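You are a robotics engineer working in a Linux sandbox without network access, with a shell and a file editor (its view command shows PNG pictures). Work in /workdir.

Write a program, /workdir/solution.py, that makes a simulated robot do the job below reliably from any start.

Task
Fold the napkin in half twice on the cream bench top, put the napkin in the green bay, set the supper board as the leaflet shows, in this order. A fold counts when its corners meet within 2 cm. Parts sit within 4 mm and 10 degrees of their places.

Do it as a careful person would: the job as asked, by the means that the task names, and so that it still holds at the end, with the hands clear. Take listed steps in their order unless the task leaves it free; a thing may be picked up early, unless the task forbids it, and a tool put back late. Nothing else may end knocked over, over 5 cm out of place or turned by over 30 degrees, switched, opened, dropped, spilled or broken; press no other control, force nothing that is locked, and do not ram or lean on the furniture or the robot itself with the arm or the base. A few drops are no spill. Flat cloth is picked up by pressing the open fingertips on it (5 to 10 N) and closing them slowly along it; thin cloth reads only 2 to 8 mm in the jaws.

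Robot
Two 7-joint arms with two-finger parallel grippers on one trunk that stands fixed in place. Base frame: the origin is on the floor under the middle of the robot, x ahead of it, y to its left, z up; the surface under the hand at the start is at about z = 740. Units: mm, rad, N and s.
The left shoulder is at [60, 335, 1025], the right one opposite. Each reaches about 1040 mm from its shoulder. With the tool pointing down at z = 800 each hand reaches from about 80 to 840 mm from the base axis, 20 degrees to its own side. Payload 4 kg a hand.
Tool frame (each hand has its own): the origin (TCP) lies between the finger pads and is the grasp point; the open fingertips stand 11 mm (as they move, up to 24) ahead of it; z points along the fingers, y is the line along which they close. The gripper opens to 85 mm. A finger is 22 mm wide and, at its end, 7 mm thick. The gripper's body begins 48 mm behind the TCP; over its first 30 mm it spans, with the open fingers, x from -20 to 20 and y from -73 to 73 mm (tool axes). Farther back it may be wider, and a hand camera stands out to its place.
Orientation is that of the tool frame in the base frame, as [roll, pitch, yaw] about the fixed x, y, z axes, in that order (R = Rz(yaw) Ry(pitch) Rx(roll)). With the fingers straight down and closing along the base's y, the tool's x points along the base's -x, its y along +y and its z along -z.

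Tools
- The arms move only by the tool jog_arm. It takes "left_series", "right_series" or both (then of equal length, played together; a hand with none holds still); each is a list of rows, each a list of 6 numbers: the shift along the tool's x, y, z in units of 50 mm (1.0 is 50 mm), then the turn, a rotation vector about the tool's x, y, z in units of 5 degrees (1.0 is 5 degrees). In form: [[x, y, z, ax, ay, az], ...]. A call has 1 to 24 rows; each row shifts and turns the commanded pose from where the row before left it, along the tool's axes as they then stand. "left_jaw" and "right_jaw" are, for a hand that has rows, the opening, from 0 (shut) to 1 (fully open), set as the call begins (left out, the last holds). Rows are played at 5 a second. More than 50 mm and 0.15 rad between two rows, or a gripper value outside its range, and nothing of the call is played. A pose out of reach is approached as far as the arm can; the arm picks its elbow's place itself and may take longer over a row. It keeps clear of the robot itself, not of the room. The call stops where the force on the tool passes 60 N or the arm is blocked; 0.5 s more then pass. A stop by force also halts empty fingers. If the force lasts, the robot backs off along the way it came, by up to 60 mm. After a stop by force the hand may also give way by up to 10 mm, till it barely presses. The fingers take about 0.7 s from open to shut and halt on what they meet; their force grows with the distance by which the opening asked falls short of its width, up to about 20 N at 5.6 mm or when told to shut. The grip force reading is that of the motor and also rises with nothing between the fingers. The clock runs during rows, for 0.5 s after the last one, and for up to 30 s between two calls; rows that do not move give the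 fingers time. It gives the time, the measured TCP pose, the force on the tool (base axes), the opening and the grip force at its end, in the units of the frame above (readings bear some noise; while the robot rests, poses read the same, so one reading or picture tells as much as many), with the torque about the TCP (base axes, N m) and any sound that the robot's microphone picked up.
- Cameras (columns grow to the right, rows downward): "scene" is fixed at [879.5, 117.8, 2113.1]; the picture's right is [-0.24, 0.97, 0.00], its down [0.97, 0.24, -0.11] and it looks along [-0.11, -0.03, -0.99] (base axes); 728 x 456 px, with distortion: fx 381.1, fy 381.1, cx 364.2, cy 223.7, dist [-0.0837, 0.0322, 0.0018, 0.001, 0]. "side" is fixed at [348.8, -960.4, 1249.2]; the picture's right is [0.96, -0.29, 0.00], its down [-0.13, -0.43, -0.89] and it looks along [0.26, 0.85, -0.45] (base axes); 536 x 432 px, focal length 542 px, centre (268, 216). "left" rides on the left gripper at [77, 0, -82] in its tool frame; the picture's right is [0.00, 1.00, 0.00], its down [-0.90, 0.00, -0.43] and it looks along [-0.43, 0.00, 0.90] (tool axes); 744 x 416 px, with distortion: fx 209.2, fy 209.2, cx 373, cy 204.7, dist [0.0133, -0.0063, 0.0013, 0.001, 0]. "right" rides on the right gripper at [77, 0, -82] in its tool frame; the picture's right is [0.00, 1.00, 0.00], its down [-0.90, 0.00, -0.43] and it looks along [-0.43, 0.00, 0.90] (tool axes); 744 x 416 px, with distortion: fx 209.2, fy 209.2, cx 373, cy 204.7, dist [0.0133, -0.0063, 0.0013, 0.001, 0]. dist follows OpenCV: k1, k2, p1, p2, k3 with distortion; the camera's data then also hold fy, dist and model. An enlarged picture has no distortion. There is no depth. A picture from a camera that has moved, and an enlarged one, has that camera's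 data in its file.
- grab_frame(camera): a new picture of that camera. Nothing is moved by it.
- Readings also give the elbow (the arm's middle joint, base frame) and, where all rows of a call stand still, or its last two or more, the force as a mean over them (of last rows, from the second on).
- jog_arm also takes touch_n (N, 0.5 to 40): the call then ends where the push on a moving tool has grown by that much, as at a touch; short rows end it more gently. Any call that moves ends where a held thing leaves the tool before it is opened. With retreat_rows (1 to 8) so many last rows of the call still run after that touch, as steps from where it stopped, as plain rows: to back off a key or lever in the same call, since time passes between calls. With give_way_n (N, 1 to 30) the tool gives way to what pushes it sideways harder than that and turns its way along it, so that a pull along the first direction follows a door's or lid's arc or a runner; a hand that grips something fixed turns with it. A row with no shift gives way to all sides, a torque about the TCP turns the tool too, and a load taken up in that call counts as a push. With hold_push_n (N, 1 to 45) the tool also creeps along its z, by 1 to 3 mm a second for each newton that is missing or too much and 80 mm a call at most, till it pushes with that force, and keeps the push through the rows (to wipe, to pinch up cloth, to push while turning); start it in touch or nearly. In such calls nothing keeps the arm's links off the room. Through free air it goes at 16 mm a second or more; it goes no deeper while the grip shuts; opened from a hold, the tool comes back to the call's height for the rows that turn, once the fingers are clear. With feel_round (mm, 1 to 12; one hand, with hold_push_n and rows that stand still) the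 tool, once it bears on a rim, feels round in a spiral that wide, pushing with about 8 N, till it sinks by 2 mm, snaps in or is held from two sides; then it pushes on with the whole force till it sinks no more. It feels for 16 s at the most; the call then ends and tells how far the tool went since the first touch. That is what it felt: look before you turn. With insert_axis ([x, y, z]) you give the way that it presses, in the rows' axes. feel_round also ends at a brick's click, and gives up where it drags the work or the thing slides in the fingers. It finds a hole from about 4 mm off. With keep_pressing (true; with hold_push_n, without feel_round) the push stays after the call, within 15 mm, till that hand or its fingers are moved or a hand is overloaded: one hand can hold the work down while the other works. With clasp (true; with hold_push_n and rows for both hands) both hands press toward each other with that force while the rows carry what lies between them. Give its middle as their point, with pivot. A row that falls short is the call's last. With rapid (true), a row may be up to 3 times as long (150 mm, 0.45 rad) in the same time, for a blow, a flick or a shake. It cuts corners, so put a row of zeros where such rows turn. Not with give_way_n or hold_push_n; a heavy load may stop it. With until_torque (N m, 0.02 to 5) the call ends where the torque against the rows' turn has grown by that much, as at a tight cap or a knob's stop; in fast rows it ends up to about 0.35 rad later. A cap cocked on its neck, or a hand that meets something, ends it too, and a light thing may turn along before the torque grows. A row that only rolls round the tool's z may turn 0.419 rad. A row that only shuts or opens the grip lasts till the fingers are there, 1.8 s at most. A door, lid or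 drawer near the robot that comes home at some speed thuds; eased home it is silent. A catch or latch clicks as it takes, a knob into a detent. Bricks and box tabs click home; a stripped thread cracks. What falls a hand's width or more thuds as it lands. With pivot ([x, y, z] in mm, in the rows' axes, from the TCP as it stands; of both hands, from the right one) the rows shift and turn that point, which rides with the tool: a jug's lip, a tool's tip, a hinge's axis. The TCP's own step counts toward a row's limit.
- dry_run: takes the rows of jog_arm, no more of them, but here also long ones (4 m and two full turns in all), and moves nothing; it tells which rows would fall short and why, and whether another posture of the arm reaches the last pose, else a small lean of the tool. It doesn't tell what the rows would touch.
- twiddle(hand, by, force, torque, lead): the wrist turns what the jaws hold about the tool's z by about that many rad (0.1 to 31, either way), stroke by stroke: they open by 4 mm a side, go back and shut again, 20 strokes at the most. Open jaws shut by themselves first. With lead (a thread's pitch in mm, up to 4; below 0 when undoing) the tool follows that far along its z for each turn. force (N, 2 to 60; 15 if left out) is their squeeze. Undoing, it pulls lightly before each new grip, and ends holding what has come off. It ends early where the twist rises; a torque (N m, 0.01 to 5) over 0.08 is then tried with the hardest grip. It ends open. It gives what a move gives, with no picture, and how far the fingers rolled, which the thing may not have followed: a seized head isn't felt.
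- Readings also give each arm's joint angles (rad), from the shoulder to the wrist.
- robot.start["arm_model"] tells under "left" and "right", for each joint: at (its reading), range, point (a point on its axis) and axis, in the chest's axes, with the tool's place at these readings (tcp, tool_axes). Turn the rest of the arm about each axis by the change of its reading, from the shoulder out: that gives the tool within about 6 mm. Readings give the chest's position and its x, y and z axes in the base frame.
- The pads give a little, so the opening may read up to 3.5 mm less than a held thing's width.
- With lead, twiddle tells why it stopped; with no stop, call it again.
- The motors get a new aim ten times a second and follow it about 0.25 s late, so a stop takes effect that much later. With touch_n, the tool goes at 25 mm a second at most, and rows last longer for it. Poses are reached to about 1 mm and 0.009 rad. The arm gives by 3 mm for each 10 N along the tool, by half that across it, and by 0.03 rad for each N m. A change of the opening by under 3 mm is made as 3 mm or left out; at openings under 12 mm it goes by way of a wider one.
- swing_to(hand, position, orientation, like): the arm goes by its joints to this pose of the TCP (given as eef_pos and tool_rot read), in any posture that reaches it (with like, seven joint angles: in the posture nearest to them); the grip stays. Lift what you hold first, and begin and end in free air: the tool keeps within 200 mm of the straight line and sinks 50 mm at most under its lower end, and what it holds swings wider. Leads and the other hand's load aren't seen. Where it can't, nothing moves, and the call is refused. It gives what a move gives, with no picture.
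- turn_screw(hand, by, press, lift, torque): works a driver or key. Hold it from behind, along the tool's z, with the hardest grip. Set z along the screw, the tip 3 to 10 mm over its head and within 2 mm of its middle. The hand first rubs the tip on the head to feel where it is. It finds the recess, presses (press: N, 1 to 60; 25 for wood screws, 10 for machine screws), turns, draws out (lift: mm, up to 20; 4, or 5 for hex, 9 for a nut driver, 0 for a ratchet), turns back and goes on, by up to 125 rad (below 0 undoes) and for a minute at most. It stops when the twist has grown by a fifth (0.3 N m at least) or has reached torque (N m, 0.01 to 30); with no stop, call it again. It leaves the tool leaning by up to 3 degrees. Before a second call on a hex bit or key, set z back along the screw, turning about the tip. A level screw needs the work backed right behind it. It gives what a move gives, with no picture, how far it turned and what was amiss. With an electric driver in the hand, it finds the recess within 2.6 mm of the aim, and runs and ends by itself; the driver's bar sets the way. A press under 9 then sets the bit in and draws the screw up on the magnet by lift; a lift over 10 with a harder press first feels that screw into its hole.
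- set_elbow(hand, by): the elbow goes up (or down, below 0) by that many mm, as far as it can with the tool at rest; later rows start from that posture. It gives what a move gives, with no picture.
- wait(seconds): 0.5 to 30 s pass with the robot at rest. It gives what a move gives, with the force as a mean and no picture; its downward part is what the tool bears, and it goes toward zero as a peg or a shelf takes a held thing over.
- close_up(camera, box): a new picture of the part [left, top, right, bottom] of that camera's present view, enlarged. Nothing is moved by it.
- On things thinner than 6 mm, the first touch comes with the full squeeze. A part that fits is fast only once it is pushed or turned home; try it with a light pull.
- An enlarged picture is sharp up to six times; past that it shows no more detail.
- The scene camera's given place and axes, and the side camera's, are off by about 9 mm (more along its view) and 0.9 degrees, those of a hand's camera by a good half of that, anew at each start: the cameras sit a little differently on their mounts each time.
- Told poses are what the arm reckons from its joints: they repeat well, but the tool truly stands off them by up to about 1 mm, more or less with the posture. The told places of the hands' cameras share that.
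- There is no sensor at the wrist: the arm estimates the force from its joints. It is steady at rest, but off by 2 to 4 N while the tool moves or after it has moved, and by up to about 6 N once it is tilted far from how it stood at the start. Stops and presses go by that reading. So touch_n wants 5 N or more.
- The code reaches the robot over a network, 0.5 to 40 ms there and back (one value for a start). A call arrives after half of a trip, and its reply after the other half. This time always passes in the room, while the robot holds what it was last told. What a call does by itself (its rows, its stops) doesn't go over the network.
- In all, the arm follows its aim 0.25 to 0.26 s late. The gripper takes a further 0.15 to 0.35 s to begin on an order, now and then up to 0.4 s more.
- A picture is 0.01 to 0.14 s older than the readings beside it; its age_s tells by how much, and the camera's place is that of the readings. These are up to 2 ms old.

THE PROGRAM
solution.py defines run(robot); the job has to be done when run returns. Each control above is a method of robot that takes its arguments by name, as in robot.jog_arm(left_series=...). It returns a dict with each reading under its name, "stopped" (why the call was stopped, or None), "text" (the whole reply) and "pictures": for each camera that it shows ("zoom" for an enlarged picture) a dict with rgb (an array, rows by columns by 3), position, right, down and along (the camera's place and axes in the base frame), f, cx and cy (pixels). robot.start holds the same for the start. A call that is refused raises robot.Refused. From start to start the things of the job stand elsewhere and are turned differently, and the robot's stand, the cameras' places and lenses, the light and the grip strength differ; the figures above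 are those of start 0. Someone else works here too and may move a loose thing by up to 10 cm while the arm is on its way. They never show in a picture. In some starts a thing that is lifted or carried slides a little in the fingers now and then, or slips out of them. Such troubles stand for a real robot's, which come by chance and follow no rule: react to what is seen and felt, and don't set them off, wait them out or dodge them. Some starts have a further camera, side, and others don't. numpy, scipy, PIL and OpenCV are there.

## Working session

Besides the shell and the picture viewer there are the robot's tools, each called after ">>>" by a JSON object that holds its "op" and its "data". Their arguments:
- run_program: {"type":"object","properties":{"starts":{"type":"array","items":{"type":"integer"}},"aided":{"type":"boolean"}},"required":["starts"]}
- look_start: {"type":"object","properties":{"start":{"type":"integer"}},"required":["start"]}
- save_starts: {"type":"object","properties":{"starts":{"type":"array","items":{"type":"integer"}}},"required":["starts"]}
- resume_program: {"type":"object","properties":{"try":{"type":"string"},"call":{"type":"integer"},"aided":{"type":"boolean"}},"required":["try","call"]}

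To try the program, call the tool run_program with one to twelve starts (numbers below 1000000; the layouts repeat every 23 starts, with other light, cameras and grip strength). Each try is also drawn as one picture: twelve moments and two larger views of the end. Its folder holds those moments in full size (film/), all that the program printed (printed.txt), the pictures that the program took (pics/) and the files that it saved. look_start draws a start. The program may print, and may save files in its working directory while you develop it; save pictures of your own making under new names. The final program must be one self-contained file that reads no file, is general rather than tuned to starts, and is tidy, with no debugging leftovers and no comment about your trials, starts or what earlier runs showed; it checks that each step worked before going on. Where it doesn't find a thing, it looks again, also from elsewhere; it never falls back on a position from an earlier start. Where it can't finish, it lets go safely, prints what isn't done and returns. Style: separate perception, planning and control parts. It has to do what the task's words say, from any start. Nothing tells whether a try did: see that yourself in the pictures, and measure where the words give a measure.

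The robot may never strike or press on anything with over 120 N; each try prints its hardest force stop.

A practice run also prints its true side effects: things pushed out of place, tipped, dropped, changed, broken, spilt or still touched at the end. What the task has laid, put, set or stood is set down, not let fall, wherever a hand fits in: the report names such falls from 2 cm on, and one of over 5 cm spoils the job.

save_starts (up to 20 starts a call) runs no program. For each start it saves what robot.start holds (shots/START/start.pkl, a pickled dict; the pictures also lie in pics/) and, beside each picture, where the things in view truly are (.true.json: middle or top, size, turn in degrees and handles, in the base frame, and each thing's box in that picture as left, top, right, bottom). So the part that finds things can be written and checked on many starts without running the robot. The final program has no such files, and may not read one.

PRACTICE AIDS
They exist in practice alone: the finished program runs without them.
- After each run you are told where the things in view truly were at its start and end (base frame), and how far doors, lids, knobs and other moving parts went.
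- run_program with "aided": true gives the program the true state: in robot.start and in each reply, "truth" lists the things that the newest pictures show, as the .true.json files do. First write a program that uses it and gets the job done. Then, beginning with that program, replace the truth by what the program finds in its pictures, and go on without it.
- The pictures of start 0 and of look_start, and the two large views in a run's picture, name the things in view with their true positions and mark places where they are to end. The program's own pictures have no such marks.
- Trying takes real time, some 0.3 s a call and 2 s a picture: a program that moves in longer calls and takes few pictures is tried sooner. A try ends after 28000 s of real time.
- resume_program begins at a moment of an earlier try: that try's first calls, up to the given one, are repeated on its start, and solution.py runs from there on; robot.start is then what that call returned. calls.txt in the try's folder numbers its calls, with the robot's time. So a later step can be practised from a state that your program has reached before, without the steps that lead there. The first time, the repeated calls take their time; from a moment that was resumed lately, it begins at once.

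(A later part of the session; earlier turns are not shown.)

```bash
cd /workdir && cat src/8_job_board.py && cat devlib.py dev_cloth.py dev_board.py lg.py
```

```text
# ======================================================================================
# The job
# ======================================================================================

class Workplace:
    """Finds the bench and the board, and calibrates the hands' cameras on the board."""

    def __init__(self, rig):
        self.rig = rig
        rig.rest(*HANDS)
        rough = self.search_board()
        seats = rough.out([105, 0, DECK])
        self.near, self.far = sorted(HANDS, key=lambda hand: norm(seats - rig.arms[hand].shoulder))
        self.board = self.calibrate(rough)
        self.bench = self.locate_bench()

    def search_board(self):
        rig = self.rig
        board = find_board(rig.look("scene"))
        for hand, side in ((hand, side) for side in (0.0, 0.7, -0.7) for hand in HANDS):
            if board is not None:
                return board
            spot = above(rig.arms[hand].shoulder + 650 * toward(side))
            board = find_board(rig.view_from_above(hand, spot, 520, 600))
            rig.rest(hand)
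        raise Failure("the supper board was not found")

    def overview(self, hand, board):
        """A view of the whole board, from which the camera's colour cast is taken."""
        rig = self.rig
        view = rig.view_from_above(hand, board.p, 420, 200)
        rig.tints[hand] += bench_colour(view, board) - BENCH_COLOUR
        return view

    def calibrate(self, board):
        rig, hand = self.rig, self.near
        for _ in range(3):
            views = [self.overview(hand, board)]
            board = find_board(views[0]) or board
            board, _, _ = fit_board(views, board, rig.mounts[hand], (16, 8))
            seats = board.out([105, 0, DECK])
            views += [rig.view_from_above(hand, seats, 260, 105, turn, lean)
                      for turn, lean in ((0, 0.25), (1.2, 0.1), (-1.2, 0.1))]
            board, mount, agree = fit_board(views, board, rig.mounts[hand], (12, 8, 4, 3, 2), free_mount=True)
            if agree > 700:
                break
        else:
            raise Failure("the hand's camera could not be calibrated on the board")
        rig.mounts[hand] = mount
        rig.rest(hand)
        views = [self.overview(self.far, board), rig.view_from_above(self.far, board.p, 300, 140, lean=0.3)]
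        _, mount, agree = fit_board(views, board, np.zeros(6), (16, 10, 6, 3, 2), False, True)
        if agree > 250:
            rig.mounts[self.far] = mount
        rig.rest(self.far)
        return board

    def locate_bench(self):
        """The bench from the fixed camera, shifted by that camera's error at the board."""
        view = self.rig.look("scene")
        seen = find_board(view) or self.board
        self.rig.tints["scene"] += bench_colour(view, seen) - BENCH_COLOUR
        return find_bench(view, seen).moved(self.board.p - seen.p)

    def refit_board(self, view, hand):
        """Follows the board, which is loose, in a view of a part of it. Returns whether it showed."""
        for reaches, enough in (((3, 2), 90), ((12, 6, 3, 2), 160)):
            board, _, agree = fit_board([view], self.board, self.rig.mounts[hand], reaches)
            DBG("  refit", reaches, agree, board.p - self.board.p)
            if agree > enough:
                self.board = board
                return True
        return False


@dataclass
class Hold:
    """A part in a hand: its pose in the tool, and that pose as the hand's camera alone would have it."""
    step: Step
    plan: Transfer
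    shape: Kind
    pose: Pose
    seen: Pose


class Setter:
    """Sets the loose parts on the board."""

    def __init__(self, place):
        self.place, self.rig = place, place.rig
        self.loose, self.seated, self.phantoms = [], [], []
        self.free_spot = None

    def world(self, without=None):
        parts = [part for part in self.loose + self.seated if part is not without]
        return Surroundings(self.place.bench, self.place.board, parts)

    def add_loose(self, part):
        self.loose = [old for old in self.loose if not same_spot(old, part)] + [part]

    def note(self, view):
        """Brings the list of loose parts up to date with a view."""
        for part in find_parts(view, self.place.board):
            on_bench = np.all(np.abs(self.place.bench.into(part.pose.p)[:2]) < np.array(BENCH_SIZE) / 2 + 10)
            doubtful = part.support < 0.45 and any(same_spot(part, ghost) for ghost in self.phantoms)
            if on_bench and not doubtful and not any(same_spot(part, done) for done in self.seated):
                self.add_loose(part)

    def survey(self, wanted):
        """Looks over the bench from one place after another till the wanted kinds are found."""
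        board, bench = self.place.board, self.place.bench
        middle = bench.into(board.p)
        spots = ((-120, 70), (-40, -240), (-150, -120), (-100, 260), (80, -280), (0, 0), (-150, -330), (60, 300))
        for x, y in spots:
            spot = bench.out(middle + [x, y, 0])
            hand = min(HANDS, key=lambda name: norm(spot - self.rig.arms[name].shoulder)
                       + 150 * (name != self.place.near))
            self.rig.rest(other(hand))
            self.note(self.rig.view_from_above(hand, spot, 400, 230))
            if all(sum(part.kind is kind for part in self.loose) >= wanted.count(kind) for kind in wanted):
                return

    def seat_pose(self, step):
        """Where a part belongs; one that goes on another follows that one's place."""
        pose = step.pose(self.place.board)
        if step.stacked:
            pose.p[:2] = self.seated[-1].pose.p[:2]
        return pose

    def next_stop(self, step, part):
        """The step itself; but a part that may lie askew on the board is first stood on the bench."""
        board = self.place.board
        if (self.free_spot is None or not floor_height(board, part.pose.p)
                or norm(part.pose.p - step.pose(board).p) < 2.0 or part.pose.p[2] > TOP + DECK + RIM):
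            return step
        return Step(step.kind, tuple(board.into(self.free_spot.p)), play=0, turn=self.free_spot.yaw - board.yaw)

    def sight(self, hand, part):
        """A close look at a resting part. Returns it as it lies, or None if it isn't there."""
        view = self.rig.look(hand, surround(part, 17))
        return with_star_turn(view, track_part(view, part, resting_motions(part.kind)))

    def approach(self, step):
        """Brings a hand over the part, as it lies when the hand gets there.

        Returns the part, the step that it takes next, and the plan for that.
        """
        rig, kind = self.rig, step.kind
        for _ in range(8):
            if not any(part.kind is kind for part in self.loose):
                self.survey([kind])
            part = max((part for part in self.loose if part.kind is kind),
                       key=lambda part: part.support, default=None)
            if part is None:
                break
            plan = plan_transfer(rig.arms, self.world(part), part, self.seat_pose(self.next_stop(step, part)))
            rig.rest(other(plan.hand))
            rig.travel(plan.hand, plan.grasp(part).raised(HOVER), opening=kind.grip_width + SPARE)
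            rig.pause([plan.hand])
            self.loose.remove(part)
            self.note(rig.look(plan.hand, part.pose.p + lathe(((150, 0),), 8)))
            close = self.sight(plan.hand, part)
            DBG("  approach", kind.name, plan.hand, close and (close.pose.p - part.pose.p, round(close.support, 2)))
            if close is not None:
                self.add_loose(close)
                stop, arm = self.next_stop(step, close), {plan.hand: rig.arms[plan.hand]}
                return close, stop, plan_transfer(arm, self.world(close), close, self.seat_pose(stop))
            self.phantoms.append(part)
        raise Failure(f"the {kind.name} was not found")

    def pick(self, step):
        """Takes hold of a part. Returns the hold, or None if that failed."""
        rig, kind = self.rig, step.kind
        part, stop, plan = self.approach(step)
        hand = plan.hand
        rig.travel(hand, plan.grasp(part).raised(HOVER), clear=0)
        rig.move(hand, plan.grasp(part).raised(kind.height - kind.grip_height + 10), step=30)
        rig.pause([hand])
        seen, hold = self.sight(hand, part), None
        if seen is not None and norm(seen.pose.p - part.pose.p) < 3:
            grasp = plan.grasp(part).moved((seen.pose.p - part.pose.p) / 2)
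            rig.touch(hand, grasp, 2, step=4)
            if norm(rig.pose(hand).p - grasp.p) < 4:
                for opening in closing_steps(kind):
                    rig.grip([hand], opening)
                hold = self.measure_hold(stop, plan, part)
        if hold is None:
            DBG("  pick failed", seen and seen.pose.p - part.pose.p, rig.width(hand), rig.pose(hand).p - plan.grasp(part).p)
            self.let_go(hand, kind)
            return None
        self.loose.remove(part)
        if not floor_height(self.place.board, part.pose.p):
            self.free_spot = part.pose
        return hold

    def measure_hold(self, step, plan, part):
        """How a part that still rests on its surface sits between the closed fingers."""
        rig, hand, kind = self.rig, plan.hand, part.kind
        tool = rig.pose(hand)
        if kind is not PIE and abs(rig.width(hand) + 1 - kind.grip_width) > 4:
            return None
        pose = Pose(part.pose.p, spin(plan.pick_yaw))
        shape = squeezed(kind, tool.R[:, 1] @ pose.R, rig.width(hand))
        view = rig.look(hand, surround(part, 12))
        rested = track_part(view, Part(shape, pose), resting_motions(kind))
        DBG("  hold", rig.width(hand), rig.reading[hand + "_grasp_force"], rested and (tool.R.T @ (rested.pose.p - pose.p), round(rested.support, 2)))
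        if rested is None:
            return None
        seen = fit_outlines(view, shape, rested.pose, sliding_motions(kind, tool))
        return Hold(step, plan, shape, tool.inverse() @ rested.pose, tool.inverse() @ seen.pose)

    def still_held(self, hold):
        """Looks at the part in the hand, and takes in how far it has slid."""
        rig, hand, kind = self.rig, hold.plan.hand, hold.step.kind
        rig.pause([hand])
        if kind is not PIE and rig.width(hand) < closing_steps(kind)[-1] + 3:
            DBG("  lost", rig.width(hand), (rig.pose(hand) @ hold.pose).p)
            return False
        tool = rig.pose(hand)
        before = Part(hold.shape, tool @ hold.seen)
        view = rig.look(hand, surround(before, 16))
        motions = sliding_motions(kind, tool)
        now = track_part(view, before, motions)
        if now is None:
            DBG("  lost or unseen", rig.width(hand), (rig.pose(hand) @ hold.pose).p)
            return kind is not PIE
        still = fit_outlines(view, hold.shape, before.pose, motions[1:2], (1.5, 1.0))
        slide = tool.inverse() @ now.pose @ hold.seen.inverse()
        DBG("  held", rig.width(hand), slide.out(hold.seen.p) - hold.seen.p, np.degrees(rotvec(slide.R))[1].round(1), round(now.support, 2), round(still.support, 2), TRUE(kind, tool @ hold.pose, tool))
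        if still.support < 0.7 * now.support:
            hold.pose, hold.seen = slide @ hold.pose, slide @ hold.seen
        return True

    def let_go(self, hand, kind):
        self.rig.grip([hand], kind.grip_width + SPARE)
        self.rig.move(hand, self.rig.pose(hand).raised(HOVER), step=20)
        self.rig.pause([hand])

    def target(self, hold):
        """The tool's pose with the held part in its seat."""
        seat = self.seat_pose(hold.step)
        return Pose(seat.p, spin(seat.yaw + hold.plan.seat_turn)) @ hold.pose.inverse()

    def carry(self, hold):
        """Takes a part, as low as is clear, to just over its seat. Returns whether it is still held."""
        rig, hand, step = self.rig, hold.plan.hand, hold.step
        start = rig.pose(hand)
        rig.move(hand, start.raised(10), step=5)
        if not self.still_held(hold):
            return False
        target = self.target(hold)
        load = np.vstack([gripper_points(step.kind.grip_width), hold.pose.out(footprint(step.kind))])
        hover = target.raised(self.world().carrying_height(start, target, load, step.sink + 14))
        DBG("  lift", hover.p[2] - start.p[2])
        for _ in range(3):
            lifted = Pose(np.r_[rig.pose(hand).p[:2], hover.p[2]], rig.pose(hand).R)
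            stopped = rig.move(hand, lifted, *rig.way(hand, hover, lifted), target.raised(step.sink + 14), step=30)
            if not self.still_held(hold):
                return False
            if not stopped:
                break
        return True

    def lower(self, hold):
        """Lowers a part into its seat, trying a little to each side if it meets the rim."""
        rig, hand, step = self.rig, hold.plan.hand, hold.step
        for x, y in ((0, 0), (0, 0), (1, 0), (-1, 0), (0, 1), (0, -1), (2, 0), (-2, 0), (0, 0)):
            if (x, y) == (0, 0):
                rig.move(hand, self.target(hold).raised(step.sink + 14), step=10)
                if not self.still_held(hold):
                    return
                if step in LEAFLET and not step.stacked:
                    self.place.refit_board(rig.look(hand, self.seat_pose(step).p + lathe(((95, 0),), 8)), hand)
            target = self.target(hold)
            target = target.moved(step.play * flat(target.R @ [x, y, 0]))
            rig.settle(hand, target.raised(step.sink + 4), step=12)
            rig.touch(hand, target.raised(-5.0), 7.0, step=1.5 if step.sink < 10 else 2.5)
            DBG("  gap", (x, y), rig.pose(hand).p - target.p, rig.reading[hand + "_ft_force"])
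            if rig.pose(hand).p[2] - target.p[2] < max(2.8, step.sink / 3) or not step.play:
                return
            rig.move(hand, rig.pose(hand).raised(3))
        rig.touch(hand, self.target(hold), 0)

    def is_seated(self, step, part):
        seat = step.pose(self.place.board)
        turn = wrap(part.pose.yaw - seat.yaw, step.kind.period) if step.kind.period else 0.0
        DBG("  seated", seat.into(part.pose.p), round(np.degrees(turn)), round(part.support, 2))
        return norm(part.pose.p - seat.p) < (3.5 if step.stacked else 2.8) and abs(turn) < np.radians(7)

    def set_part(self, step):
        for _ in range(8):
            hold = self.pick(step)
            if hold is None:
                continue
            hand = hold.plan.hand
            if self.carry(hold):
                self.lower(hold)
            last_seen = self.rig.pose(hand) @ hold.pose
            self.let_go(hand, step.kind)
            part = self.sight(hand, Part(step.kind, self.seat_pose(hold.step)))
            DBG(step.kind.name, self.rig.reading["time"], part is not None)
            if part is not None and self.is_seated(step, part):
                self.seated.append(part)
                return
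            height = floor_height(self.place.board, last_seen.p)
            self.add_loose(part or Part(step.kind, Pose.level(last_seen.p, last_seen.yaw, height), 2.0))
        raise Failure(f"the {step.kind.name} could not be set in its place")

    def set_board(self):
        for step in LEAFLET:
            self.set_part(step)


import pickle
LOG = open('log.txt', 'w')
def DBG(*a): print(*a, file=LOG, flush=True)
LIMIT = [1e9]
class Spy:
    def __init__(s, robot):
        s.r = robot; s.start = dict(robot.start); s.Refused = robot.Refused; s.n = 0; Spy.me = s; s.truth = {}
        s.take(s.start)
        if 'scene' not in s.start['pictures'] or s.start.get('time', 0) > 0:
            s.start['pictures'] = {c: s.grab_frame(camera=c)['pictures'][c] for c in ('scene', 'left', 'right', 'side')}
    def take(s, out):
        s.time = out.get('time', getattr(s, 'time', 0))
        if out.get('truth'):
            s.last = out['truth']
            for t in out['truth']: s.truth[t['name']] = t
    def __getattr__(s, name):
        def call(**k):
            out = getattr(s.r, name)(**k); s.n += 1; s.take(out)
            if out.get('stopped') and 'as much as was asked' not in out['stopped']: DBG('   STOP', s.n, out['stopped'][11:95])
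            if s.time > LIMIT[0]: LIMIT[0] = 1e9; raise Failure('the dev time limit')
            return out
        return call
def TRUE(kind, pose, tool):
    mid = pose.out([0, 0, kind.height / 2 if kind is not CARROT else 9.3]) if kind is not CANDLE else pose.out([0, 0, 26])
    c = [np.array(t['centre'], float) for t in getattr(Spy.me, 'last', []) if t['name'] == kind.name]
    return ('true', tool.R.T @ (min(c, key=lambda p: norm(p - mid)) - mid)) if c else ''
def true_bench():
    t = Spy.me.truth['cream bench top']; return Pose.level(t['top'], np.radians(t['yaw'] + 90))
def true_corners(): return np.array(Spy.me.truth['napkin']['own_corners'], float)
SNAP = [0]
def snap(view, centre, yaw, tag='', half=260):
    pts = grid(Pose.level(centre, yaw), half, half, 1.0)[::-1, ::-1]
    im = np.nan_to_num(np.dstack([view.sample(view.rgb[..., k], pts) for k in (2, 1, 0)])).astype(np.uint8).copy()
    if 'napkin' in Spy.me.truth:
        for i, c in enumerate(Pose.level(centre, yaw).into(true_corners())):
            cv2.putText(im, str(i), (int(half - c[1]) + 4 * i - 6, int(half - c[0]) - 4), 0, .45, (255, 0, 0), 1); cv2.circle(im, (int(half - c[1]), int(half - c[0])), 2, (0, 255, 0), -1)
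    cv2.putText(im, tag, (4, 18), 0, .6, (0, 0, 0), 2); cv2.imwrite('o%02d.png' % SNAP[0], im); SNAP[0] += 1
np.set_printoptions(precision=1, suppress=True, legacy='1.25')
def SNAPC(view, c, bench, half=330):
    fr = Pose.level(bench.out([-70, 330, 0]), bench.yaw, 2) if bench.into(c.middle)[1] > 60 else Pose.level(c.middle, bench.yaw, 2)
    pts = grid(fr, half, half, 1.5)[::-1, ::-1]
    im = np.nan_to_num(np.dstack([view.sample(view.rgb[..., k], pts) for k in (2, 1, 0)])).astype(np.uint8).copy()
    f = lambda P: tuple(int(x) for x in ((half - fr.into(P)[:2]) / 1.5)[::-1])
    tips = c.tips(); s = ''
    for t in tips:
        cv2.line(im, f(t.p), f(t.p + 20 * toward(t.outward)), (0, 255, 255), 2); cv2.putText(im, '%d' % (100 * t.lattice), f(t.p + 30 * toward(t.outward)), 0, .6, (0, 0, 0), 2)
    if 'napkin' in Spy.me.truth:
        C = true_corners()
        for i, q in enumerate(C): cv2.circle(im, f(q), 3, (0, 255, 0), -1); cv2.putText(im, str(i), f(q), 0, .6, (255, 0, 0), 2)
        s = ' '.join('%d,%d,%d' % tuple(q) for q in bench.into(C)) + ' ' + ' '.join(f'{i}{j}:{norm(C[i] - C[j]):.0f}' for i in range(4) for j in range(i) if norm(C[i] - C[j]) < 80)
    cv2.imwrite('o%02d.png' % SNAP[0], im); SNAP[0] += 1
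    fr, hf = c.box()
    return 'o%02d t%d n%d %.2f %s box %.0f %.0f | %s' % (SNAP[0] - 1, Spy.me.time, Spy.me.n, c.share, '' if c.whole else 'CUT', *(2 * hf), s)
def GAPS(C): return ' '.join(f'{i}{j}:{norm(C[i] - C[j]):.0f}' for i in range(4) for j in range(i) if norm(C[i] - C[j]) < 80)
def PEEK(rig, hand, bench):
    if 'napkin' not in Spy.me.truth: return ''
    v = rig.look(hand); cv2.imwrite('s%02d.png' % NS[0], v.rgb[::2, ::2, ::-1].astype(np.uint8)); NS[0] += 1
    C = true_corners(); return 's%02d z ' % (NS[0] - 1) + ' '.join('%d' % (q[2] - TOP) for q in C) + ' ' + GAPS(C)
NS = [0]
def SIDEV(rig, point, half=130, tag='', cam='side'):
    if cam not in rig.lenses: cam = 'scene'
    v = rig.look(cam, point + np.array([(sx * half, sy * half, sz * half * 0.6) for sx in (-1, 1) for sy in (-1, 1) for sz in (-1, 1)]) * 0.62)
    if 'napkin' not in Spy.me.truth: return ''
    im = v.rgb[..., ::-1].astype(np.uint8).copy(); C = true_corners()
    for i, q in enumerate(v.project(C)): cv2.putText(im, str(i), tuple(int(x) for x in q), 0, .5, (255, 0, 0), 2)
    cv2.putText(im, tag, (60, 18), 0, .6, (0, 0, 0), 2); cv2.imwrite('s%02d.png' % NS[0], im); NS[0] += 1
    return 's%02d %s z ' % (NS[0] - 1, tag) + ' '.join('%d' % (q[2] - TOP) for q in C) + ' ' + GAPS(C)
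class FakePlace:
    def __init__(s, rig):
        s.rig = rig; rig.look('scene'); s.bench = true_bench()
        s.board = Pose.level(s.bench.out([-110, -170, 0]), s.bench.yaw - np.pi / 2)
def quick(robot):
    rig = Rig(Spy(robot)); key = round(float(rig.lenses['left'].f), 1), round(float(rig.lenses['scene'].f), 1)
    if key in CAL:
        place = FakePlace(rig)
        for c in rig.mounts: rig.mounts[c], rig.tints[c] = (np.array(x) for x in CAL[key][c])
    else:
        place = Workplace(rig); DBG('CAL[%r] = %r' % (key, {c: (rig.mounts[c].round(4).tolist(), rig.tints[c].round(3).tolist()) for c in rig.mounts}))
    f = Folder.__new__(Folder); f.place, f.rig = place, rig; f.middle = above(true_corners().mean(0))
    if norm(true_corners() - true_corners().mean(0)) < 400: f.middle = above(Spy.me.truth['napkin']['centre'])
    f.hands = sorted(HANDS, key=lambda hand: -norm(f.middle - rig.arms[hand].shoulder))
    f.arms = [rig.arms[h] for h in f.hands]; f.hand, f.arm = f.hands[1], f.arms[1]; f.last = None; f.pair = [rig.arms[h] for h in HANDS]
    f.room = Room(Surroundings(place.bench, place.board, []))
    return rig, f
CAL = {}
CAL[(209.2, 381.1)] = {'scene': ([0.0, 0.0, 0.0, 0.0, 0.0, 0.0], [-0.046, -0.002]), 'left': ([3.3044, -3.0781, 1.4102, 1.0903, -0.341, 0.9611], [-0.028, 0.013]), 'right': ([3.2907, 4.0438, 1.1519, 1.1622, -1.0307, 0.5878], [-0.032, 0.01]), 'side': ([0.0, 0.0, 0.0, 0.0, 0.0, 0.0], [0.0, 0.0])}
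def TIPV(rig, hand, tag='', half=50):
    v = rig.look(hand, rig.pose(hand).out(np.array([(x, y, 22) for x in (-10, 45) for y in (-half, half)])))
    im = v.rgb[..., ::-1].astype(np.uint8).copy(); C = true_corners()
    cv2.putText(im, tag, (90, 30), 0, 1, (0, 0, 0), 2); cv2.imwrite('s%02d.png' % NS[0], im); NS[0] += 1
    return 's%02d %s z ' % (NS[0] - 1, tag) + ' '.join('%d' % (q[2] - TOP) for q in C) + ' ' + GAPS(C)
def LOCAL(frame): return str(frame.into(true_corners()).round().astype(int).tolist()).replace(' ', '') if 'napkin' in Spy.me.truth else ''
NG = [0]
def SNAPG(view, c, frame):
    pts = grid(frame, 170, 170, 1.0)[::-1, ::-1]
    im = np.nan_to_num(np.dstack([view.sample(view.rgb[..., k], pts) for k in (2, 1, 0)])).astype(np.uint8).copy()
    for q in frame.into(c.outline)[::4]: cv2.circle(im, (int(170 - q[1]), int(170 - q[0])), 0, (0, 255, 255), -1)
    if 'napkin' in Spy.me.truth:
        for i, q in enumerate(frame.into(true_corners())): cv2.circle(im, (int(170 - q[1]), int(170 - q[0])), 2, (0, 255, 0), -1)
    cv2.imwrite('g%02d.png' % NG[0], im); NG[0] += 1
    return 'g%02d n%d' % (NG[0] - 1, Spy.me.n)

def FRONT(front):
    if 'cream bench top' not in Spy.me.truth: return ''
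    E = true_bench().along(-350); return E.into(front.p), round(np.degrees(wrap(front.yaw - E.yaw)), 2)
def run(robot):
    rig = Rig(Spy(robot)); LIMIT[0] = 480
    try:
        place = Workplace(rig)
        DBG('CAL[%r] = %r' % ((round(float(rig.lenses['left'].f), 1), round(float(rig.lenses['scene'].f), 1)), {c: (rig.mounts[c].round(4).tolist(), rig.tints[c].round(3).tolist()) for c in rig.mounts}))
        setter = Setter(place); setter.survey([step.kind for step in LEAFLET])
        folder = Folder(place, setter.world())
        folder.deliver(folder.fold()); DBG('DONE', Spy.me.n)
    except Failure as e:
        print(e); DBG(e)
def run(robot):
    rig = Rig(Spy(robot))
    try:
        place = Workplace(rig)
        Setter(place).set_board()
    except Failure as e:
        print(e)
    rig.rest(*HANDS)
import sys,re,glob,json
import numpy as np
# lg.py run [starts] : compact history of the face-grasp job
def C(l):
    m=re.findall(r'\[\[-?\d+,-?\d+,-?\d+\].*\]\]',l); return np.array(json.loads(m[-1])) if m else None
def mx(c): return int(max(np.linalg.norm(a-b) for a in c for b in c))
def near(c): return '/'.join('%d,%d'%(q[0],q[2]) for q in c if q[0]<5)
def nums(s): return ','.join(str(int(float(x))) for x in s.split())
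for d in sorted(glob.glob(f'runs/{sys.argv[1]}_start*'),key=lambda d:int(d.split('start')[1])):
    s=d.split('start')[1]
    if len(sys.argv)>2 and s not in sys.argv[2:]: continue
    out=[]
    for l in open(d+'/log.txt').read().split('\n'):
        w=l.split()
        if not w: continue
        c=C(l)
        if w[0]=='pull': out.append('pull')
        elif w[0]=='pinch' and w[2]=='0.0,': out.append('MISS')
        elif w[0]=='slide': out.append('sl%d'%l.count(':'))
        elif w[0]=='hem': out.append('h['+nums(re.findall(r'\]\] \[([^\]]*)\]',l)[0])+']'+('<'+near(c)+'>' if c is not None else ''))
        elif w[0]=='shut': out.append('W'+'/'.join(re.findall(r'\((\d+\.\d), array',l))+('<'+near(c)+'>' if c is not None else ''))
        elif w[0]=='lower': out.append('L['+nums(re.findall(r'\]\] \[([^\]]*)\]',l)[0])+']')
        elif w[0]=='FOLD1':
            g=''
            if c is not None: D=np.linalg.norm(c[:,None]-c,axis=2); g='=%d/%d'%min(((D[0,1],D[2,3]),(D[0,3],D[1,2])),key=sum)
            out.append('\n    F1@%s[%s]%s'%(w[1],nums(l.split('[')[1].split(']')[0]),g))
        elif w[0]=='FOLD2': out.append('\n    F2@%s[%s]%s'%(w[1],nums(l.split('[')[1].split(']')[0]),'=%d'%mx(c) if c is not None else ''))
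        elif w[0] in('TAKEN','PEEL','TURNED','DONE'): out.append(w[0][:2]+'@'+w[1])
        elif w[0]=='diamond': out.append('dia(%s)'%','.join(w[2:5]))
        elif w[0]=='delivery': out.append('del:'+w[1][0]+w[2])
        elif w[:2]==['in','bay']: out.append('BAY'+l.split(w[2],1)[1].split('[[')[0].replace('  ',' ')+('=%d'%mx(c) if c is not None else ''))
        elif w[0]=='at' and max(int(x) for x in re.findall(r'\((\d+), \d+\.\d\)',l))>8: out.append('!at'+l.strip()[2:60])
        elif w[0]=='not' or 'STOP' in l or w[0]=='short' or l.startswith('the ') or l.startswith('no '): out.append('!'+l.strip()[:44])
    print(s,' '.join(out))
```

```bash
cd /workdir && for s in 0 18; do echo == $s; cat runs/088_start$s/log.txt | grep -v "^{" | cut -c1-200; done; grep -h "over \|shut" runs/087_start7/log.txt | cut -c1-200 | head
```

```text
== 0
rest [-0.5, -0.01, 0.27, 1.71, -0.0, 1.24, 0.02] [-0.78, 0.0, -0.01, 1.7, -0.01, 1.24, 0.03]
  station 157 302.0 [0.5, 0.3, 0.1, 0.2, 0.2, 0.2, 0.3, 1.6, 2.0, 3.9]
HALF 157 0.04 [(-0.1, 0.25), (0.2, 0.25)]
  swing right True 7 [1.42, 0.9, 0.18, 1.36, 1.32, 0.81, -0.59] [1.0, 0.8, -0.4, 1.8, 1.3, 1.0, 0.0]
  swing left True 8 [-1.94, 1.24, -1.49, 2.28, 1.96, 0.28, 0.85] [-1.4, 0.8, -0.4, 1.8, 1.2, 1.0, 0.0]
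   entry 2 [(1, [-2.13, 2.02, -1.1, 2.13, 2.53, 0.14, 1.21]), (1, [1.59, 1.45, 0.39, 1.23, 1.48, 0.9, -1.13])]
   hang 4 [(2, [-0.96, 0.2, -0.2, 1.58, 2.83, -1.19, -0.7]), (1, [0.98, 0.85, -0.56, 0.6, 0.73, 1.44, 0.34])]
   lay1 2 [(1, [-1.01, 0.79, -0.65, 1.67, 2.56, -0.2, -0.33]), (0, [0.87, 1.15, -0.28, 0.69, 1.05, 0.83, 0.21])]
   lay2 2 [(1, [-1.46, 1.12, -1.03, 2.06, 2.73, 0.21, -0.05]), (1, [1.18, 1.08, 0.13, 1.18, 1.16, 0.58, -0.4])]
   land 1 [(1, [-1.6, 1.29, -1.06, 2.15, 2.67, 0.31, 0.19]), (1, [1.3, 1.13, 0.2, 1.25, 1.22, 0.57, -0.6])]
   leave 1 [(1, [-1.79, 0.93, -1.15, 2.25, 2.42, 0.06, 0.27]), (1, [1.35, 0.92, 0.13, 1.33, 1.12, 0.71, -0.47])]
   twisted right [0.68, -0.16, 1.3, 1.74, 0.18, 1.25, -0.16]
rest [0.34, 0.32, 0.73, 1.55, 2.9, -1.2, -2.9] [-0.76, -0.0, 0.01, 1.71, -0.0, 1.23, 0.02]
  station 75 320.0 [0.8, 0.6, 0.4, 0.4, 0.4, 0.4, 0.4, 0.4, 0.4, 0.5, 0.7, 0.8, 1.9, 3.7, 6.2, 11.4, 19.1, 29.7]
HALF 75 0.32 [(-0.4, 0.25), (0.6, 0.25)]
  swing right True 8 [1.06, 0.97, -0.35, 1.38, 2.09, 0.78, -0.91] [0.9, 0.8, -0.4, 1.8, 1.4, 1.0, 0.0]
  swing left True 10 [-1.85, 1.04, -1.21, 2.17, 2.57, -0.3, 0.23] [-1.4, 0.8, -0.4, 1.8, 1.3, 1.0, 0.0]
   entry 3 [(1, [-1.94, 1.79, -0.93, 2.04, 2.63, -0.24, 0.99]), (0, [1.19, 1.45, -0.21, 1.23, 2.43, 1.12, -1.24])]
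   hang 3 [(1, [-1.12, 0.27, -0.36, 1.57, 2.69, -1.36, -0.62]), (1, [0.78, 0.93, -1.0, 0.78, 1.0, 1.04, 0.2])]
   lay1 3 [(3, [-1.0, 0.86, -0.63, 1.58, 2.42, -0.52, -0.16]), (1, [0.72, 1.27, -0.68, 0.66, 1.35, 0.51, 0.24])]
   lay2 2 [(1, [-1.4, 1.1, -0.91, 1.95, 2.38, -0.22, 0.3]), (1, [0.87, 1.18, -0.41, 1.15, 2.08, 0.52, -0.83])]
   land 1 [(0, [-1.53, 1.24, -0.92, 2.04, 2.42, -0.13, 0.44]), (0, [0.92, 1.24, -0.44, 1.23, 2.24, 0.64, -1.02])]
   leave 1 [(1, [-1.7, 0.91, -0.97, 2.15, 2.45, -0.36, 0.27]), (2, [0.97, 1.03, -0.47, 1.35, 2.0, 0.69, -0.86])]
rest [0.25, 0.32, 0.67, 1.53, 2.91, -1.21, -2.92] [-0.62, -0.0, 0.14, 1.71, -0.01, 1.24, 0.02]
  delivery left 0.26 crowd 0.0 -0.1 0.25 466.0 -45 [0.8, 0.8, 0.8, 0.8, 0.8, 0.9, 0.9, 0.9]
  swing left True [-1.94, 1.12, -1.35, 2.21, 1.78, 0.07, 1.03]
   entry 3 [(2, [-2.11, 1.95, -1.09, 2.07, 2.36, 0.05, 1.33])]
   carry 9 [(0, [0.28, 0.98, -0.05, 0.61, 2.66, -0.95, -0.87])]
   bed 4 [(2, [-0.2, 0.96, -0.5, 1.66, 2.4, -0.2, -0.07])]
   quit 1 [(1, [-0.22, 0.67, -0.4, 1.72, 2.48, -0.44, -0.24])]
   twisted left [0.5, 0.56, 2.02, 1.74, 2.5, -1.52, -2.37]
   refused left it found no way there; nothing moved
rest [0.5, 0.56, 2.02, 1.74, 2.5, -1.52, -2.37] [-0.62, -0.0, 0.14, 1.71, -0.01, 1.24, 0.02]
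== 18
rest [-0.33, -0.01, 0.43, 1.71, 0.0, 1.24, 0.02] [0.1, -0.03, 0.85, 1.73, 0.02, 1.23, -0.0]
  station 157 345.0 [1.0, 0.8, 0.6, 1.5, 1.9, 2.2, 3.5]
HALF 157 0.54 [(-0.4, 0.4), (0.1, 0.25)]
  swing right True 7 [0.64, 1.04, -1.1, 1.8, 1.98, 1.69, -0.74] [1.0, 0.8, -0.4, 1.8, 1.2, 1.0, 0.0]
  swing left True 7 [-1.71, 0.89, -1.31, 2.34, 2.4, -0.07, 0.11] [-1.2, 0.8, -0.4, 1.8, 1.1, 1.0, 0.0]
   entry 2 [(2, [-1.87, 1.92, -1.02, 2.32, 2.76, 0.28, 0.8]), (1, [1.03, 1.41, -0.45, 1.7, 2.14, 1.69, -1.32])]
   hang 4 [(1, [-0.98, 0.13, -0.36, 1.75, 2.62, -1.27, -0.71]), (2, [0.48, 0.73, -1.18, 1.13, 1.02, 1.53, 0.12])]
   lay1 2 [(1, [-0.95, 0.84, -0.77, 1.76, 2.34, -0.28, -0.14]), (1, [0.45, 1.03, -0.83, 1.25, 1.68, 1.02, -0.15])]
   lay2 2 [(1, [-1.37, 1.25, -1.15, 2.16, 2.46, 0.21, 0.2]), (1, [0.59, 1.06, -0.75, 1.63, 1.92, 1.16, -0.7])]
   land 1 [(1, [-1.48, 1.4, -1.1, 2.26, 2.62, 0.29, 0.23]), (1, [0.66, 1.14, -0.74, 1.71, 1.99, 1.24, -0.88])]
   leave 1 [(1, [-1.55, 0.81, -1.08, 2.32, 2.34, -0.13, 0.12]), (1, [0.69, 0.93, -0.86, 1.79, 1.77, 1.32, -0.79])]
rest [0.44, 0.28, 0.44, 1.56, 3.0, -1.19, -3.01] [-0.7, -0.0, 0.05, 1.71, 0.0, 1.24, 0.0]
  station 75 363.0 [1.2, 1.1, 0.8, 0.8, 0.8, 0.7, 0.7, 0.7, 0.8, 0.8, 0.9, 1.6, 2.5, 2.8, 3.9, 5.0]
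HALF 75 0.6 [(-0.7, 0.4), (0.3, 0.25)]
  swing right True 8 [0.78, 0.96, -0.84, 1.67, 2.02, 1.33, -0.78] [1.0, 0.8, -0.4, 1.8, 1.3, 1.0, 0.0]
  swing left True 11 [-1.57, 0.96, -1.18, 2.25, 2.46, -0.34, 0.11] [-1.1, 0.8, -0.4, 1.8, 1.3, 1.0, 0.0]
   entry 3 [(1, [-1.66, 1.77, -0.92, 2.17, 2.57, -0.1, 0.89]), (2, [1.0, 1.46, -0.55, 1.56, 2.37, 1.61, -1.15])]
   hang 4 [(2, [-1.08, 0.25, -0.5, 1.79, 2.48, -1.35, -0.63]), (1, [0.56, 0.86, -1.32, 1.04, 1.2, 1.43, 0.06])]
   lay1 3 [(0, [-0.89, 0.94, -0.7, 1.64, 2.29, -0.59, -0.06]), (1, [0.48, 1.16, -0.99, 1.1, 1.79, 0.93, -0.07])]
   lay2 2 [(1, [-1.24, 1.21, -0.93, 2.02, 2.22, -0.27, 0.45]), (1, [0.59, 1.19, -0.89, 1.48, 2.1, 1.1, -0.65])]
   land 1 [(1, [-1.35, 1.36, -0.94, 2.12, 2.24, -0.15, 0.6]), (1, [0.66, 1.24, -0.85, 1.56, 2.16, 1.17, -0.79])]
   leave 2 [(1, [-1.49, 1.02, -0.99, 2.28, 2.24, -0.32, 0.44]), (1, [0.68, 1.06, -0.98, 1.65, 1.98, 1.28, -0.72])]
rest [0.46, 0.27, 0.53, 1.58, 2.97, -1.18, -2.97] [-1.73, 0.82, -2.06, 1.68, 0.91, 1.73, -0.98]
  delivery right 0.23 crowd 0.0 0.1 0.25 309.0 -45 [0.8, 0.8, 0.8, 0.8, 0.8, 0.9, 0.9, 0.9]
   twisted left [0.72, 0.31, 1.89, 1.73, 2.76, -1.34, -2.67]
   refused left it found no way there; nothing moved
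  swing right True [1.39, 0.86, 0.12, 1.44, 1.32, 0.92, -0.61]
   entry 2 [(1, [1.57, 1.41, 0.34, 1.33, 1.48, 0.97, -1.16])]
   carry 5 [(1, [0.39, 0.86, 0.09, 0.86, 0.65, 1.05, 0.25])]
   bed 3 [(2, [0.79, 1.0, 0.22, 1.36, 0.74, 0.74, -0.41])]
   quit 1 [(0, [0.83, 0.83, 0.16, 1.31, 0.67, 0.97, -0.29])]
rest [0.71, 0.31, 1.89, 1.73, 2.76, -1.34, -2.67] [0.05, -0.03, 0.81, 1.73, 0.01, 1.23, 0.01]
   over right 0.1 0.4 [1.01, 0.71, -0.24, 1.82, 1.59, 0.91, -0.82]
   over left -0.6 0.4 [-1.6, 1.14, -1.23, 2.26, -0.16, 0.16, 2.84]
   shut [(1.5, array([ 0.2, -0.5,  2.4]), [3.2, 2.5, 4.9]), (1.5, array([0.1, 0.2, 0.4]), [1.3, -3.1, -0.1])] s01  z 2 10 10 1  [[184,15,2],[-26,-78,10],[-25,229,10],[286,233,1]]
   over right 0.4 0.4 [1.36, 0.81, 0.29, 1.66, 1.76, 0.41, -1.08]
   over left -0.6 0.4 [-1.62, 1.22, -1.32, 2.27, 0.64, 0.17, 2.04]
   shut [(2.0, array([ 0.7, -0.4,  1.9]), [1.3, 1.9, 5.5]), (3.5, array([-0.2,  0.6,  0.3]), [-0.1, -2.2, -1.1])] s05  z 10 13 2 1 10:9 32:9 [[-26,221,10],[-31,214,13],[278,224,2],[278,233,1]]
   over right 0.1 0.4 [1.35, 0.87, 0.17, 1.42, 1.13, 0.78, -0.48]
   shut [(3.3, array([1.1, 0.3, 3.4]), [1.4, -1.5, 1.2])] s09  z 20 20 16 18 10:6 20:13 21:16 30:6 31:10 32:7 [[-41,56,20],[-38,51,20],[-34,66,16],[-38,61,18]]
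   over bay 2.9 4 s10  z 297 295 291 295 10:7 20:12 21:16 30:5 31:10 32:7 [[187,-5,285],[190,-11,283],[192,5,279],[189,-1,283]]
```

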